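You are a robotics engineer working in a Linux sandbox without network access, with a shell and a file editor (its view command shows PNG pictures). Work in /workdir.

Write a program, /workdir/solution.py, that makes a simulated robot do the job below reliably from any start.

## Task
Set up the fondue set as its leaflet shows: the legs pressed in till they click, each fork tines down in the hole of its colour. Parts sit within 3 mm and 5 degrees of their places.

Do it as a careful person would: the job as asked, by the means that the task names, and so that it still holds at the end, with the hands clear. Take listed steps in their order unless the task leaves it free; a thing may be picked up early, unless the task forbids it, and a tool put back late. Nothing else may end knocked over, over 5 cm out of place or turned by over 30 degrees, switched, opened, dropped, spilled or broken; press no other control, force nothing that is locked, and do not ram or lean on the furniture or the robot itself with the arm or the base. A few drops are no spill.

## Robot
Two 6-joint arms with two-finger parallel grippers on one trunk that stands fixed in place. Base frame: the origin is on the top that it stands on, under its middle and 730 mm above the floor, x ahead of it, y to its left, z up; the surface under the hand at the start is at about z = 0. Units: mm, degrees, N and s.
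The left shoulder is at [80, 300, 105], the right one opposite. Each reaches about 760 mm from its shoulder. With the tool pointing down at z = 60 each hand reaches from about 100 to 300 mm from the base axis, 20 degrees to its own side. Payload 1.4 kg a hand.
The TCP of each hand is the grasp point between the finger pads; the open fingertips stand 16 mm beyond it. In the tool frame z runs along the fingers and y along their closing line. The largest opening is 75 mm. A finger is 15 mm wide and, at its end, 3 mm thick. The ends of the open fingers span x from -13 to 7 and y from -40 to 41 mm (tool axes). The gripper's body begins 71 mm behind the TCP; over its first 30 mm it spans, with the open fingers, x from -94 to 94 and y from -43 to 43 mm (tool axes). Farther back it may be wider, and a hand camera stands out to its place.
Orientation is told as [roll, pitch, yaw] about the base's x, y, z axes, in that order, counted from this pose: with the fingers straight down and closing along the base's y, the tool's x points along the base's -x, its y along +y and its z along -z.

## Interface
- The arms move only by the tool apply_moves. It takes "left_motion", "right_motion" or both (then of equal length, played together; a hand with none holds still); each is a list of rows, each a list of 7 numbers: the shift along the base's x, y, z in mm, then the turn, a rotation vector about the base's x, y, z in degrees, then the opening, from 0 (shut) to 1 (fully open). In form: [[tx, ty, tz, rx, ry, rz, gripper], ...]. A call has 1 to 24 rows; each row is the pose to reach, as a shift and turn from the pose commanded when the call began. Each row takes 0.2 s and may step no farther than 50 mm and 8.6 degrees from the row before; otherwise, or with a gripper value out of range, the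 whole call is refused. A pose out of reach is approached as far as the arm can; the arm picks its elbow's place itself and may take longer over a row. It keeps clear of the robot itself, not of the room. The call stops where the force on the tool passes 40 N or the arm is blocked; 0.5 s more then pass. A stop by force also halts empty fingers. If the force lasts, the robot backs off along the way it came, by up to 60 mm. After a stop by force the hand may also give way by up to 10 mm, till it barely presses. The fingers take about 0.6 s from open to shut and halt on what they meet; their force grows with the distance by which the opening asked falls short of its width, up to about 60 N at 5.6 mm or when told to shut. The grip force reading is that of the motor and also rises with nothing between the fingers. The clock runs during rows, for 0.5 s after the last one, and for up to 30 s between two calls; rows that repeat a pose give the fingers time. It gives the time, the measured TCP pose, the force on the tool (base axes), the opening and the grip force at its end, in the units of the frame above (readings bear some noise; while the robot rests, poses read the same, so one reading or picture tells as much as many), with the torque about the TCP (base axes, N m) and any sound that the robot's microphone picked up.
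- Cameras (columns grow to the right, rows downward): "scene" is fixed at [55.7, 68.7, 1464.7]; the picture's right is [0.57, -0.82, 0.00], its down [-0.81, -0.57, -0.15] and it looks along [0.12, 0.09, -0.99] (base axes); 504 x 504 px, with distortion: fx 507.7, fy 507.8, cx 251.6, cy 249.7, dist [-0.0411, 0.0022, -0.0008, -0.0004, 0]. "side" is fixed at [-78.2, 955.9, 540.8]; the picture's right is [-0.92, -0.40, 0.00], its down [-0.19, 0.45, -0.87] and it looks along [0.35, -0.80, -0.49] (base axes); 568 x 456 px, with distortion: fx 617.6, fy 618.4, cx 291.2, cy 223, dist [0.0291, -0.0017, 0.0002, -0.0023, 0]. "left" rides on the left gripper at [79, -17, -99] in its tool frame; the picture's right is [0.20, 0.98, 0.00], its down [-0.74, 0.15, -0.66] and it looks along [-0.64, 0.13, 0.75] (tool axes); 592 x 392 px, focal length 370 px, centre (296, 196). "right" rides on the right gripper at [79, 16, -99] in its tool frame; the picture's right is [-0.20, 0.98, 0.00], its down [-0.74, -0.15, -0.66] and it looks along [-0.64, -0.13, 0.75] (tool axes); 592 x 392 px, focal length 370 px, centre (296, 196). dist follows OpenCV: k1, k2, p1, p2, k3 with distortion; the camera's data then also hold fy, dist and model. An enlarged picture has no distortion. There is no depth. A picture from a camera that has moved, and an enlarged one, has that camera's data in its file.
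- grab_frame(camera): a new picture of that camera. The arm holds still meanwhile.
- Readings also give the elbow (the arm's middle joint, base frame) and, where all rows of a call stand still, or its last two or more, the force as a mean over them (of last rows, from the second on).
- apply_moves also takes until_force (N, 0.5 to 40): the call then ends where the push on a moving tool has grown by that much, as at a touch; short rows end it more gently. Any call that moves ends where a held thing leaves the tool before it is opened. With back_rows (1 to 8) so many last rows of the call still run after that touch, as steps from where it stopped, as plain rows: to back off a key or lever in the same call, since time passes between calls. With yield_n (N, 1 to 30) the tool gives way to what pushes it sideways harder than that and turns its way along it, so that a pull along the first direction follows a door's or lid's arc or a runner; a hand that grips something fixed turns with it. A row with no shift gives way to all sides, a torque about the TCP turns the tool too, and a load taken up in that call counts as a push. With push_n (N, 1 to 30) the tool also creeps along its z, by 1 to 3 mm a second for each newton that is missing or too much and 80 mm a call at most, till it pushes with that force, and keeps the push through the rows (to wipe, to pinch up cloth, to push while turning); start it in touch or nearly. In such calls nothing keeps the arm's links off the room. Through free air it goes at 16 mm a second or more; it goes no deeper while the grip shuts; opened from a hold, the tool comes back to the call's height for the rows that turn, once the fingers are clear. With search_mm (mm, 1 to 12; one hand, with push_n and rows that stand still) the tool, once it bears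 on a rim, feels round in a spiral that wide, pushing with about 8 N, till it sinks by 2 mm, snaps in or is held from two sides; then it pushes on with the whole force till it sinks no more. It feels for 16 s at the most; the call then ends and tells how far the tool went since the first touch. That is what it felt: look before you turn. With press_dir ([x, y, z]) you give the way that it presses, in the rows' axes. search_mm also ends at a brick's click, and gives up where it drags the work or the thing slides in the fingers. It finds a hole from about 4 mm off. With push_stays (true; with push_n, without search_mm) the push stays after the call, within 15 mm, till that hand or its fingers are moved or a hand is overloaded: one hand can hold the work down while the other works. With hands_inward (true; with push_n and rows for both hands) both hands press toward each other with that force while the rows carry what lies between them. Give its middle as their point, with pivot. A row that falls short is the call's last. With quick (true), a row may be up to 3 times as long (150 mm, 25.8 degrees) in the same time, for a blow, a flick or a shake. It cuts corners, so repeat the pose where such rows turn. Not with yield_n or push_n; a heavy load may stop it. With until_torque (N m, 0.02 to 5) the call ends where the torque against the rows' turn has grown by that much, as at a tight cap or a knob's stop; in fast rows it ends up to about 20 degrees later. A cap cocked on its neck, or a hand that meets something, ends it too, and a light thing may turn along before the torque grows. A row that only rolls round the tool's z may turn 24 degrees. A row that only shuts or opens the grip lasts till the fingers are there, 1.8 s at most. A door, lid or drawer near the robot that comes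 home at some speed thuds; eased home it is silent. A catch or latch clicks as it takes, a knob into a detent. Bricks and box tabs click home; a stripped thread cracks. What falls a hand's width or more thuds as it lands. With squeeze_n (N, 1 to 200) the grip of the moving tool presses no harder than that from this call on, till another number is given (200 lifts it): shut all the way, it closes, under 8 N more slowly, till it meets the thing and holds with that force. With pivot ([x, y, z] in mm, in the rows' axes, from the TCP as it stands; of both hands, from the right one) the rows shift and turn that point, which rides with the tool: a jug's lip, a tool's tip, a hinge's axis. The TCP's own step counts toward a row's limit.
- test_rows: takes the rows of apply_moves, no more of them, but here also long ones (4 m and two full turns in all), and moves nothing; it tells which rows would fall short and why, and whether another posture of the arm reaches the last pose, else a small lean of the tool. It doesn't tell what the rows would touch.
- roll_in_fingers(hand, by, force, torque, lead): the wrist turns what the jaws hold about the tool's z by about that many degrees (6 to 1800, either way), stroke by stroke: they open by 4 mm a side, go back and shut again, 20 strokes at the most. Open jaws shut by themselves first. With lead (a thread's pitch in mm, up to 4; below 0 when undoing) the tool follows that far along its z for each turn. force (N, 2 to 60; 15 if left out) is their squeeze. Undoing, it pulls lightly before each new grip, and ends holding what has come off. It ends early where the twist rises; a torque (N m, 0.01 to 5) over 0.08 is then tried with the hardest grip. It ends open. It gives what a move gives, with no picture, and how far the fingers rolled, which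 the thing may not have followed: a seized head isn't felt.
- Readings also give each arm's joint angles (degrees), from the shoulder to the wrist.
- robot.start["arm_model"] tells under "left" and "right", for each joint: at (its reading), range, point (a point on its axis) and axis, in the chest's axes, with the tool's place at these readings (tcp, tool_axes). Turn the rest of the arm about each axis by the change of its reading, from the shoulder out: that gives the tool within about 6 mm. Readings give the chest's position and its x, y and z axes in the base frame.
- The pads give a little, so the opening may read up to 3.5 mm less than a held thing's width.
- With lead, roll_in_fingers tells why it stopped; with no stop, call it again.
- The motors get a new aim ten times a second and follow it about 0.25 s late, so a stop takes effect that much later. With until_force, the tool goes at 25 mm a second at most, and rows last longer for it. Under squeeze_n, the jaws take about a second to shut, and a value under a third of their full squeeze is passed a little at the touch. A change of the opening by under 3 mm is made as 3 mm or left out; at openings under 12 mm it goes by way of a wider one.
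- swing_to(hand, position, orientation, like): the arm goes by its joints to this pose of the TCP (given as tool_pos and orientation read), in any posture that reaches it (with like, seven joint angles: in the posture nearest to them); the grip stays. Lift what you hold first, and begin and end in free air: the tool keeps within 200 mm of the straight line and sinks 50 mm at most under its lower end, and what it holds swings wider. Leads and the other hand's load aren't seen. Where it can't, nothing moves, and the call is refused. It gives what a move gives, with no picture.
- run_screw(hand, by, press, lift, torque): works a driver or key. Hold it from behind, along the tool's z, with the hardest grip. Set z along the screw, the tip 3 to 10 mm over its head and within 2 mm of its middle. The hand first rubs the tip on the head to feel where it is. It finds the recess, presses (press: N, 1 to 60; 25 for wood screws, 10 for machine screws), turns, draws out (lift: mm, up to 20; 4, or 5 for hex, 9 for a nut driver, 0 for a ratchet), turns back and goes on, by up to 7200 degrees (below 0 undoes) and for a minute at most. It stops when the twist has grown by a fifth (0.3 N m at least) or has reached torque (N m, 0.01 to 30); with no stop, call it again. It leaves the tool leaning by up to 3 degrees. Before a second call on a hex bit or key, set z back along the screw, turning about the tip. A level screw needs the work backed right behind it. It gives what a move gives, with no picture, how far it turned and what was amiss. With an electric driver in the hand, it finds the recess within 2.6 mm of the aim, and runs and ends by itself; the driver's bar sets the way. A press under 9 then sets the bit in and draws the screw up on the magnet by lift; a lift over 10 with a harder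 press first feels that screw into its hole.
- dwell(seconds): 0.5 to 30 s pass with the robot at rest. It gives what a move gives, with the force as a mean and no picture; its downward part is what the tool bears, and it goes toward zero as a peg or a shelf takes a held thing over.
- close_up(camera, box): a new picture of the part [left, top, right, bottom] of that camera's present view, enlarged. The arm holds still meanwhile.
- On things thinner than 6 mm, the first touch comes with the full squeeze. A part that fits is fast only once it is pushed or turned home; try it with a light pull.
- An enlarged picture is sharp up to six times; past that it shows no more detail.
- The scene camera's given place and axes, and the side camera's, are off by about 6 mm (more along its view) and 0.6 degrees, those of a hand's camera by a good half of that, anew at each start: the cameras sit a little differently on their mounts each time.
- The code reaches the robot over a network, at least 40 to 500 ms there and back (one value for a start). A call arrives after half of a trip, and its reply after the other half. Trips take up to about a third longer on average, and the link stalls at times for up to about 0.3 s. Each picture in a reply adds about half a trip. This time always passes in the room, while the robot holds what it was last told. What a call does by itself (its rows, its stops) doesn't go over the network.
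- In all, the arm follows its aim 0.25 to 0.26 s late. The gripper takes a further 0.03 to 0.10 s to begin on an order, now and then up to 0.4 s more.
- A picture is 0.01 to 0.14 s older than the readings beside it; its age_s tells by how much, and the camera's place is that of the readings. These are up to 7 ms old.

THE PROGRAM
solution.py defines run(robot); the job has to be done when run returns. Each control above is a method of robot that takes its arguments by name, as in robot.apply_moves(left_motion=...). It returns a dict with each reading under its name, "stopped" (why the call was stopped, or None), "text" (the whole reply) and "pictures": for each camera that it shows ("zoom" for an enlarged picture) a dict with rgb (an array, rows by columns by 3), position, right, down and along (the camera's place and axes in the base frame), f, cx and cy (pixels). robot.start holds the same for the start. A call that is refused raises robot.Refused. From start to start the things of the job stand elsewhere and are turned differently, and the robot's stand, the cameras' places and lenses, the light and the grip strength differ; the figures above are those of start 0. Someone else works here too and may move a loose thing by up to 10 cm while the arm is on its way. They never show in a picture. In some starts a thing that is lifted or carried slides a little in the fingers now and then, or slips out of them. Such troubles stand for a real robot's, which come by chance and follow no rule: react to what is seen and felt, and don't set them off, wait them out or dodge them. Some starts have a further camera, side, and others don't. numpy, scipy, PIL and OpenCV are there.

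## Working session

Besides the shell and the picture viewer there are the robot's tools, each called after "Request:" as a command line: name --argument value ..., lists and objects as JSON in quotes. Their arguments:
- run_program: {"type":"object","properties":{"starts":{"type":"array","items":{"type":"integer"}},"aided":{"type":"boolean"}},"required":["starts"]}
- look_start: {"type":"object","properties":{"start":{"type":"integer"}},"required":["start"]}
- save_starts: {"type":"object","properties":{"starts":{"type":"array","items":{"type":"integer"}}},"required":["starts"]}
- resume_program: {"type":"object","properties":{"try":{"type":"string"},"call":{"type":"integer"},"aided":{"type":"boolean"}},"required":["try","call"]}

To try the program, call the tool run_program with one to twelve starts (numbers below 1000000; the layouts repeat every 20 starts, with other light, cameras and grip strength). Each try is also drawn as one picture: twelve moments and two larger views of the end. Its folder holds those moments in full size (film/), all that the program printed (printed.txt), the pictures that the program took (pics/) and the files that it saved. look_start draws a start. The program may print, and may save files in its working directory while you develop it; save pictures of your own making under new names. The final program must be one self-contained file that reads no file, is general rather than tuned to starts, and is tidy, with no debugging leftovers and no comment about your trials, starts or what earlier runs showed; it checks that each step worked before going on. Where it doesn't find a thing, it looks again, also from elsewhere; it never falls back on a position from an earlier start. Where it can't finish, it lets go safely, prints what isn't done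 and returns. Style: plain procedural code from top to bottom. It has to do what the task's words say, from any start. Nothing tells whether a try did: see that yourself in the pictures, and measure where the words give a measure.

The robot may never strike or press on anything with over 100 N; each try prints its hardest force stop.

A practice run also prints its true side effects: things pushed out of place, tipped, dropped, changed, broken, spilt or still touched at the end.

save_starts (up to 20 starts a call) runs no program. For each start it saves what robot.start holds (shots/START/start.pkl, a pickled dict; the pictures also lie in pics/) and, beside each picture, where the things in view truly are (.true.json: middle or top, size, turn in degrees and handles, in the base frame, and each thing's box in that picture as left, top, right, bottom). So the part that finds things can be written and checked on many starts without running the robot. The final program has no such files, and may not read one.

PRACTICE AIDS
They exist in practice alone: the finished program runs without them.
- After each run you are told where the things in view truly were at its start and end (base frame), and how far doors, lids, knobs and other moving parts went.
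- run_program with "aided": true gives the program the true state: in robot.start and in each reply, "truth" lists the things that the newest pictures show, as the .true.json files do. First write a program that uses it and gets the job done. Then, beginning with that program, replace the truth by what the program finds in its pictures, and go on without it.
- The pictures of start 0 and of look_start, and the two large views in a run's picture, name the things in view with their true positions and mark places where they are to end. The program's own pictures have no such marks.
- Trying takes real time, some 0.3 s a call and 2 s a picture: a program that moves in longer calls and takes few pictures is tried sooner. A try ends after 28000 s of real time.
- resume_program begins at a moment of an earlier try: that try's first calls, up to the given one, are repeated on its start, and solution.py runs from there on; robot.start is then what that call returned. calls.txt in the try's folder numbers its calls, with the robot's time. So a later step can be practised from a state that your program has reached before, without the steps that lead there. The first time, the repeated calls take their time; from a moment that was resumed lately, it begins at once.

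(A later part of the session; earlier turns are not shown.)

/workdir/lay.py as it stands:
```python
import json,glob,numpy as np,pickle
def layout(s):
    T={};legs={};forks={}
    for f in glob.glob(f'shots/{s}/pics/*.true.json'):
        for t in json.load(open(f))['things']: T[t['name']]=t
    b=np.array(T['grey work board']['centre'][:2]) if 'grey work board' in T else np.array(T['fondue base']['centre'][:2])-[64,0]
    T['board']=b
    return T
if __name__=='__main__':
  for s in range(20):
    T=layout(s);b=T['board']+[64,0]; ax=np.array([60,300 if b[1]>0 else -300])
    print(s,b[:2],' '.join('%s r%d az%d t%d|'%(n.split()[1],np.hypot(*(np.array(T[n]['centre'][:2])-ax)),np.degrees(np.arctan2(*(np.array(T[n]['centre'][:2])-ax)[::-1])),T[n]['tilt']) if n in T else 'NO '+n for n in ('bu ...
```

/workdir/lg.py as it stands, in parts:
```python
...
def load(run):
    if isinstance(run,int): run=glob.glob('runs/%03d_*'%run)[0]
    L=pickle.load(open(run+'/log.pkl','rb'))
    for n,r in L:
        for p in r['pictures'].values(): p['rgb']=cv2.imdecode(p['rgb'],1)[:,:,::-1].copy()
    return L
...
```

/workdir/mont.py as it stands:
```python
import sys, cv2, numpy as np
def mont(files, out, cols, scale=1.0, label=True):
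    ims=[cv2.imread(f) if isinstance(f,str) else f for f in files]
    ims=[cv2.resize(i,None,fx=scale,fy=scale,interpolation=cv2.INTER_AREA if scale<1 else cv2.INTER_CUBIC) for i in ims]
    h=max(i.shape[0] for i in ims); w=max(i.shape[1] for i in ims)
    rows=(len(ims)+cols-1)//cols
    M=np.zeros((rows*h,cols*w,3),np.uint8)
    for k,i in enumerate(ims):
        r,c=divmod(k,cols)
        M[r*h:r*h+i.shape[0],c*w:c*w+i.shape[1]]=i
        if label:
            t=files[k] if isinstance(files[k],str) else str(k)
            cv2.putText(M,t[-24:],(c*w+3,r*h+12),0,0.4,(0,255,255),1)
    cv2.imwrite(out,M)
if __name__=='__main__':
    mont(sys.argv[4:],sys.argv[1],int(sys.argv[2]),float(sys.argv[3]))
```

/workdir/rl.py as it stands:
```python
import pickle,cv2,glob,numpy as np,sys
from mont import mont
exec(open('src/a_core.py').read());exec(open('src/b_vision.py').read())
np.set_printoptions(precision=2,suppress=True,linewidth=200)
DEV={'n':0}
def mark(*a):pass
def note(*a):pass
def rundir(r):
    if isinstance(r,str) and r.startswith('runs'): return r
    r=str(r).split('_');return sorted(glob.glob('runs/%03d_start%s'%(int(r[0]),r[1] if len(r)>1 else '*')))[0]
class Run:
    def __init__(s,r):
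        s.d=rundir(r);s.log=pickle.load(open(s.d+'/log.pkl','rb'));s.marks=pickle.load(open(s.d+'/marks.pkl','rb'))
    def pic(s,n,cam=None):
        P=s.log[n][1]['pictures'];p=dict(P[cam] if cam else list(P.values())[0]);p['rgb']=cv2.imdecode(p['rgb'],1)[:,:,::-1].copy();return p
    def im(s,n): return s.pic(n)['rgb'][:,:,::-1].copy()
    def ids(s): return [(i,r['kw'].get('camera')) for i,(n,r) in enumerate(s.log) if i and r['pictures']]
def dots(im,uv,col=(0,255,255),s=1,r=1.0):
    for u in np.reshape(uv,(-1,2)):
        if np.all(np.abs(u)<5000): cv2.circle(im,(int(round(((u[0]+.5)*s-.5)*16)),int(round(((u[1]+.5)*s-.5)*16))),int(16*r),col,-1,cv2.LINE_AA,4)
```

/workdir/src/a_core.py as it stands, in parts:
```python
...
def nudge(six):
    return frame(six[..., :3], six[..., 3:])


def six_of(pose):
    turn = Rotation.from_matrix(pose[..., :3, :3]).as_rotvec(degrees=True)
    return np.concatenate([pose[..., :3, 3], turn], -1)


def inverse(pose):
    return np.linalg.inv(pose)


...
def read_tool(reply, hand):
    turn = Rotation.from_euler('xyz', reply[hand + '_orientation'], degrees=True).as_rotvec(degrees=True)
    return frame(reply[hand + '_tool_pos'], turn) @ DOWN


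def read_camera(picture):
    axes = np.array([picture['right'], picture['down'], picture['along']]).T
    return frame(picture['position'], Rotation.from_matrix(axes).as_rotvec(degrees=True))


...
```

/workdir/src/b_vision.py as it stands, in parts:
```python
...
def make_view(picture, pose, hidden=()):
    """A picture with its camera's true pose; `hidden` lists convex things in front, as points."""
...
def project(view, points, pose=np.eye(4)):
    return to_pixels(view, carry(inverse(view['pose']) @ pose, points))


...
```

View /workdir/v/a.png

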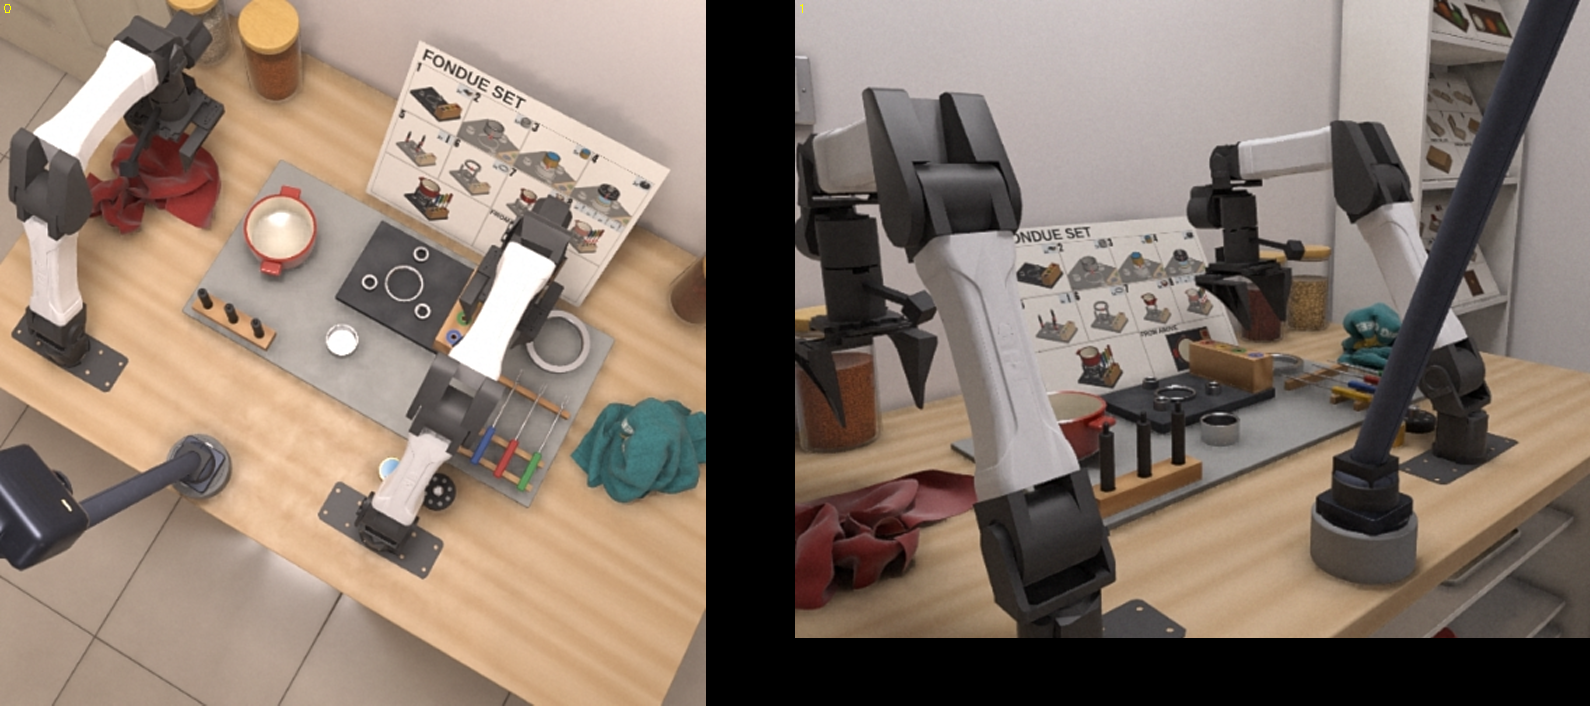

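```bash
cd /workdir && sed -i "s/else np.array(T\['fondue base'\]\['centre'\]\[:2\])-\[64,0\]/else np.array(T['fondue base']['centre'][:2])-[64,0] if 'fondue base' in T else np.array(T['fondue set leaflet']['centre'][:2])+[-278,16]/" lay.py && python3 lay.py | tail -13; python3 - <<'E'
import pickle
for s in range(20):
    S=pickle.load(open(f'/workdir/shots/{s}/start.pkl','rb'))
    print(s,S['chest position'],S['arm_model']['left']['point'][0],S['arm_model']['right']['point'][0],S['left_tool_pos'],S['right_tool_pos'],'side' in S['pictures'],[round(v) for v in S['pictures']['scene']['position']])
E
```

```text
0 [384. 240.] cup r170 az23 t0| tin r194 az-12 t0| lid r220 az-75 t0| ring r475 az-39 t0| pot r387 az31 t0| -96.0
1 [ 434. -160.] cup r311 az41 t0| tin r92 az18 t0| lid r108 az-26 t0| ring r428 az-14 t0| pot r514 az48 t0| 17.0
2 [384. 240.] cup r190 az7 t0| tin r162 az-70 t0| lid r234 az-39 t0| ring r475 az-39 t0| pot r317 az32 t0| 20.0
3 [384. 290.] cup r222 az27 t0| tin r157 az10 t0| lid r137 az-38 t0| ring r445 az-34 t0| pot r408 az37 t0| -127.0
4 [384. 290.] cup r190 az-36 t0| tin r182 az-79 t0| lid r184 az1 t0| ring r445 az-34 t0| pot r337 az43 t0| 58.0
5 [384. 290.] cup r217 az25 t0| tin r160 az-1 t0| lid r138 az-37 t0| ring r445 az-34 t0| pot r373 az35 t0| 0.0
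6 [434. 240.] cup r233 az15 t0| tin r181 az-49 t0| lid r220 az-9 t0| ring r515 az-36 t0| pot r391 az24 t0| 0.0
0 [-0.0, -0.1, 105.0] [60.0, 300.0, -40.9] [60.0, -300.0, -40.9] [398.7, 297.6, 130.8] [398.4, -298.2, 130.8] True [56, 69, 1465]
1 [0.0, 0.1, 104.9] [60.0, 300.0, -40.9] [60.0, -300.0, -40.9] [398.5, 297.5, 127.1] [400.0, -298.1, 130.2] True [-40, -286, 1429]
2 [-0.0, 0.0, 105.0] [60.0, 300.0, -40.9] [60.0, -300.0, -40.9] [399.4, 298.2, 120.6] [398.9, -297.9, 130.9] True [-114, 484, 1396]
3 [0.0, -0.1, 105.1] [60.0, 300.0, -40.9] [60.0, -300.0, -40.9] [398.5, 298.0, 128.3] [399.0, -298.0, 130.7] True [407, 188, 1135]
4 [0.0, -0.0, 104.9] [60.0, 300.0, -40.9] [60.0, -300.0, -40.9] [397.3, 297.7, 132.1] [399.2, -298.2, 130.4] True [-94, 145, 1099]
5 [-0.1, -0.2, 105.1] [60.0, 300.0, -40.9] [60.0, -300.0, -40.9] [398.0, 298.1, 134.1] [398.4, -297.9, 131.0] True [-153, 514, 1412]
6 [-0.1, -0.1, 105.1] [60.0, 300.0, -40.9] [60.0, -300.0, -40.9] [398.6, 297.9, 124.6] [399.4, -298.3, 130.1] True [-41, 549, 1385]
7 [0.0, 0.0, 105.0] [60.0, 300.0, -40.9] [60.0, -300.0, -40.9] [184.4, 529.6, 131.9] [398.5, -297.5, 130.5] True [93, -30, 1077]
8 [0.1, -0.1, 105.1] [60.0, 300.0, -40.9] [60.0, -300.0, -40.9] [399.8, 297.4, 114.6] [398.5, -297.8, 131.0] True [-4, 185, 1090]
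9 [0.1, -0.1, 104.9] [60.0, 300.0, -40.9] [60.0, -300.0, -40.9] [398.0, 297.9, 135.4] [397.3, -298.1, 131.0] True [-166, 137, 1462]
10 [-0.1, -0.1, 105.1] [60.0, 300.0, -40.9] [60.0, -300.0, -40.9] [399.5, 297.8, 116.6] [396.9, -297.7, 130.8] True [-86, 388, 1083]
11 [0.2, 0.0, 105.0] [60.0, 300.0, -40.9] [60.0, -300.0, -40.9] [398.9, 297.7, 123.4] [399.7, -297.8, 130.9] True [50, -367, 1473]
12 [-0.1, 0.1, 104.7] [60.0, 300.0, -40.9] [60.0, -300.0, -40.9] [399.9, 297.7, 114.3] [399.5, -298.0, 130.4] True [-162, 236, 1447]
13 [0.0, -0.3, 105.2] [60.0, 300.0, -40.9] [60.0, -300.0, -40.9] [396.7, 297.9, 131.6] [398.5, -297.6, 130.8] True [-240, 71, 1367]
14 [-0.2, -0.1, 104.8] [60.0, 300.0, -40.9] [60.0, -300.0, -40.9] [162.0, 538.6, 138.0] [397.4, -297.5, 129.8] True [-5, -100, 1030]
15 [-0.0, -0.0, 105.0] [60.0, 300.0, -40.9] [60.0, -300.0, -40.9] [398.1, 297.8, 134.1] [399.2, -298.0, 130.5] True [6, 452, 1088]
16 [-0.0, 0.0, 105.0] [60.0, 300.0, -40.9] [60.0, -300.0, -40.9] [398.0, 297.6, 131.0] [399.6, -298.1, 130.8] True [-131, 348, 1428]
17 [-0.0, 0.1, 105.1] [60.0, 300.0, -40.9] [60.0, -300.0, -40.9] [398.6, 297.8, 128.1] [397.6, -297.8, 130.8] True [-189, 192, 1402]
18 [-0.1, 0.1, 105.0] [60.0, 300.0, -40.9] [60.0, -300.0, -40.9] [399.4, 297.7, 117.9] [397.4, -297.8, 131.5] True [-70, 155, 1436]
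19 [-0.1, -0.1, 105.0] [60.0, 300.0, -40.9] [60.0, -300.0, -40.9] [399.5, 297.5, 115.3] [399.1, -298.1, 130.8] True [-55, 466, 1372]Traceback (most recent call last):
  File "/workdir/lay.py", line 11, in <module>
    T=layout(s);b=T['board']+[64,0]; ax=np.array([60,300 if b[1]>0 else -300])
  File "/workdir/lay.py", line 6, in layout
    b=np.array(T['grey work board']['centre'][:2]) if 'grey work board' in T else np.array(T['fondue base']['centre'][:2])-[64,0] if 'fondue base' in T else np.array(T['fondue set leaflet']['centre'][:2])+[-278,16]
                                                                                                                                                                      ~^^^^^^^^^^^^^^^^^^^^^^
KeyError: 'fondue set leaflet'
```

```bash
cd /workdir && ls shots/7 shots/7/pics | head -30; ls shots; for s in 7 8; do python3 -c "
import json,glob
for f in glob.glob('shots/$s/pics/*.true.json'): print(f,[t['name'] for t in json.load(open(f))['things']])"; done
```

```text
shots/7:
pics
start.pkl

shots/7/pics:
000_left.json
000_left.png
000_left.true.json
000_right.json
000_right.png
000_right.true.json
000_scene.json
000_scene.png
000_scene.true.json
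000_side.json
000_side.png
000_side.true.json
0
1
10
11
12
13
14
15
16
17
18
19
2
3
4
5
6
7
8
9
shots/7/pics/000_side.true.json ['burner cup', 'fuel tin', 'burner lid', 'pot ring', 'fondue pot', 'fondue fork', 'fondue fork', 'fondue fork', 'fondue fork', 'stand leg', 'stand leg', 'stand leg', 'teal t-shirt', 'red napkin', 'lid', 'lid']
shots/7/pics/000_scene.true.json ['burner cup', 'fuel tin', 'burner lid', 'pot ring', 'fondue pot', 'fondue fork', 'fondue fork', 'fondue fork', 'fondue fork', 'stand leg', 'stand leg', 'stand leg', 'teal t-shirt', 'red napkin', 'lid', 'lid']
shots/7/pics/000_right.true.json ['burner cup', 'fuel tin', 'burner lid', 'pot ring', 'fondue pot', 'fondue fork', 'fondue fork', 'fondue fork', 'fondue fork', 'stand leg', 'stand leg', 'stand leg', 'teal t-shirt', 'red napkin', 'lid', 'lid']
shots/7/pics/000_left.true.json ['burner cup', 'fuel tin', 'burner lid', 'pot ring', 'fondue pot', 'fondue fork', 'fondue fork', 'fondue fork', 'fondue fork', 'stand leg', 'stand leg', 'stand leg', 'teal t-shirt', 'red napkin', 'lid', 'lid']
shots/8/pics/000_side.true.json ['burner cup', 'fuel tin', 'burner lid', 'pot ring', 'fondue pot', 'fondue fork', 'fondue fork', 'fondue fork', 'fondue fork', 'stand leg', 'stand leg', 'stand leg', 'fondue base', 'grey work board', 'teal t-shirt', 'fondue set leaflet']
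shots/8/pics/000_scene.true.json ['burner cup', 'fuel tin', 'burner lid', 'pot ring', 'fondue pot', 'fondue fork', 'fondue fork', 'fondue fork', 'fondue fork', 'stand leg', 'stand leg', 'stand leg', 'fondue base', 'grey work board', 'teal t-shirt', 'fondue set leaflet']
shots/8/pics/000_right.true.json ['burner cup', 'fuel tin', 'burner lid', 'pot ring', 'fondue pot', 'fondue fork', 'fondue fork', 'fondue fork', 'fondue fork', 'stand leg', 'stand leg', 'stand leg', 'fondue base', 'grey work board', 'teal t-shirt', 'fondue set leaflet']
shots/8/pics/000_left.true.json ['burner cup', 'fuel tin', 'burner lid', 'pot ring', 'fondue pot', 'fondue fork', 'fondue fork', 'fondue fork', 'fondue fork', 'stand leg', 'stand leg', 'stand leg', 'fondue base', 'grey work board', 'teal t-shirt', 'fondue set leaflet']
```

```bash
cd /workdir && cat > lay.py <<'E'
import json,glob,numpy as np,pickle
def layout(s):
    T={}
    for f in glob.glob(f'shots/{s}/pics/*.true.json'):
        th=json.load(open(f))['things']
        for t in th: T[t['name']]=t
        L=[t['centre'] for t in th if t['name']=='stand leg']
        if len(L)==3: T['board']=np.mean(L,0)[:2]+[135,-240]
    return T
if __name__=='__main__':
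  for s in range(20):
    T=layout(s);b=T['board']+[64,0]; ax=np.array([60,300 if b[1]>0 else -300])
    print(s,b[:2],'fondue base' in T,' '.join('%s r%d az%d t%d|'%(n.split()[1],np.hypot(*(np.array(T[n]['centre'][:2])-ax)),np.degrees(np.arctan2(*(np.array(T[n]['centre'][:2])-ax)[::-1])),T[n]['tilt']) if n in T else 'NO '+n for n in ('burner cup','fuel tin','burner lid','pot ring','fondue pot')), T['fondue pot']['yaw'])
E
python3 lay.py | tail -13
```

```text
7 [434. 190.] False cup r272 az-70 t0| tin r220 az-8 t0| lid r264 az-30 t0| ring r546 az-40 t0| pot r385 az22 t0| -157.0
8 [434. 240.] True cup r249 az-63 t0| tin r177 az-54 t0| lid r260 az-32 t0| ring r515 az-36 t0| pot r390 az30 t0| 151.0
9 [384. 290.] True cup r168 az26 t0| tin r160 az-1 t0| lid r183 az-43 t0| ring r445 az-34 t0| pot r373 az35 t0| 0.0
10 [384. 290.] True cup r135 az-61 t0| tin r174 az6 t0| lid r192 az-35 t0| ring r445 az-34 t0| pot r415 az36 t0| 167.0
11 [ 434. -160.] True cup r354 az48 t0| tin r104 az21 t0| lid r294 az35 t0| ring r476 az-17 t0| pot r513 az56 t0| -9.0
12 [384. 290.] True cup r184 az17 t0| tin r175 az-76 t0| lid r187 az-11 t0| ring r445 az-34 t0| pot r382 az39 t0| -167.0
13 [434. 240.] True cup r224 az-6 t0| tin r198 az-60 t0| lid r240 az-34 t0| ring r515 az-36 t0| pot r391 az31 t0| 75.0
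14 [434. 190.] False cup r210 az-4 t0| tin r257 az-22 t0| lid r225 az-54 t14| ring r546 az-40 t0| pot r347 az23 t0| -165.0
15 [384. 290.] True cup r203 az34 t0| tin r160 az-1 t0| lid r132 az-48 t16| ring r445 az-34 t0| pot r406 az35 t0| 14.0
16 [434. 290.] True cup r250 az19 t0| tin r220 az-12 t0| lid r162 az-55 t0| ring r487 az-31 t0| pot r370 az37 t0| 111.0
17 [434. 240.] True cup r217 az-13 t0| tin r200 az-49 t18| lid r256 az-68 t0| ring r515 az-36 t0| pot r404 az30 t0| -2.0
18 [434. 240.] True cup r243 az-35 t0| tin r215 az-9 t0| lid r244 az-61 t10| ring r515 az-36 t0| pot r339 az32 t0| 109.0
19 [434. 190.] True cup r210 az-4 t0| tin r239 az-30 t0| lid r235 az-59 t10| ring r589 az-42 t0| pot r346 az22 t0| 77.0
```

```bash
cd /workdir && cat > t1.py <<'E'
from rl import *
R=Run('6')
print(R.ids())
fit=[m for m in R.marks if m[1]=='fit_arm'][0][2]
cam=inverse(read_tool(R.log[0][1],'left'))@read_camera(R.pic(0,'left'));cam[:3,3]=[79,-16.4,-100.3]
print(fit, six_of(cam))
ims=[]
ids=[i for i,c in R.ids() if c=='left']
for n,w in ((ids[9],75),(ids[11],20)):
    p=R.pic(n);v=make_view(p,cam@nudge(fit[12:]));im=cv2.resize(R.im(n),None,fx=1.5,fy=1.5);im=np.clip(im.astype(float)*1.8,0,255).astype(np.uint8)
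    for s in (1,-1):
        for z,x0,x1,t in ((16,-3,8,3),(8,-8,8,4.5),(0,-13,8,6),(-15,-24,8,10),(-30,-35,8,14),(-42,-55,8,17),(-55,-94,8,21)):
            P=np.array([[x,s*(w/2+y),z] for x,y in ((x0,0),(x1,0),(x1,t),(x0,t))])
            uv=project(v,P);cv2.polylines(im,[((uv+.5)*1.5*16).astype(np.int32)],True,(0,255,255),1,cv2.LINE_AA,4)
    ims.append(im)
mont(ims,'v/a.png',2)
E
python3 t1.py
```

```text
[(11, 'left'), (17, 'left'), (22, 'left'), (25, 'left'), (30, 'left'), (36, 'left'), (40, 'left'), (43, 'left'), (49, 'left'), (56, 'side'), (61, 'side'), (62, 'left'), (65, 'side'), (66, 'left'), (69, 'side'), (70, 'left'), (77, 'left'), (78, 'left'), (79, 'left'), (85, 'left'), (86, 'left')]
[  0.36  -0.13   0.01  -2.21   2.66  -3.83 -10.18 -10.27   1.62  -0.11   0.16  -0.     0.62  -0.03  -1.34  -0.08  -0.19  -0.16] [  79.    -16.4  -100.3   -34.28  -27.93   74.64]
```

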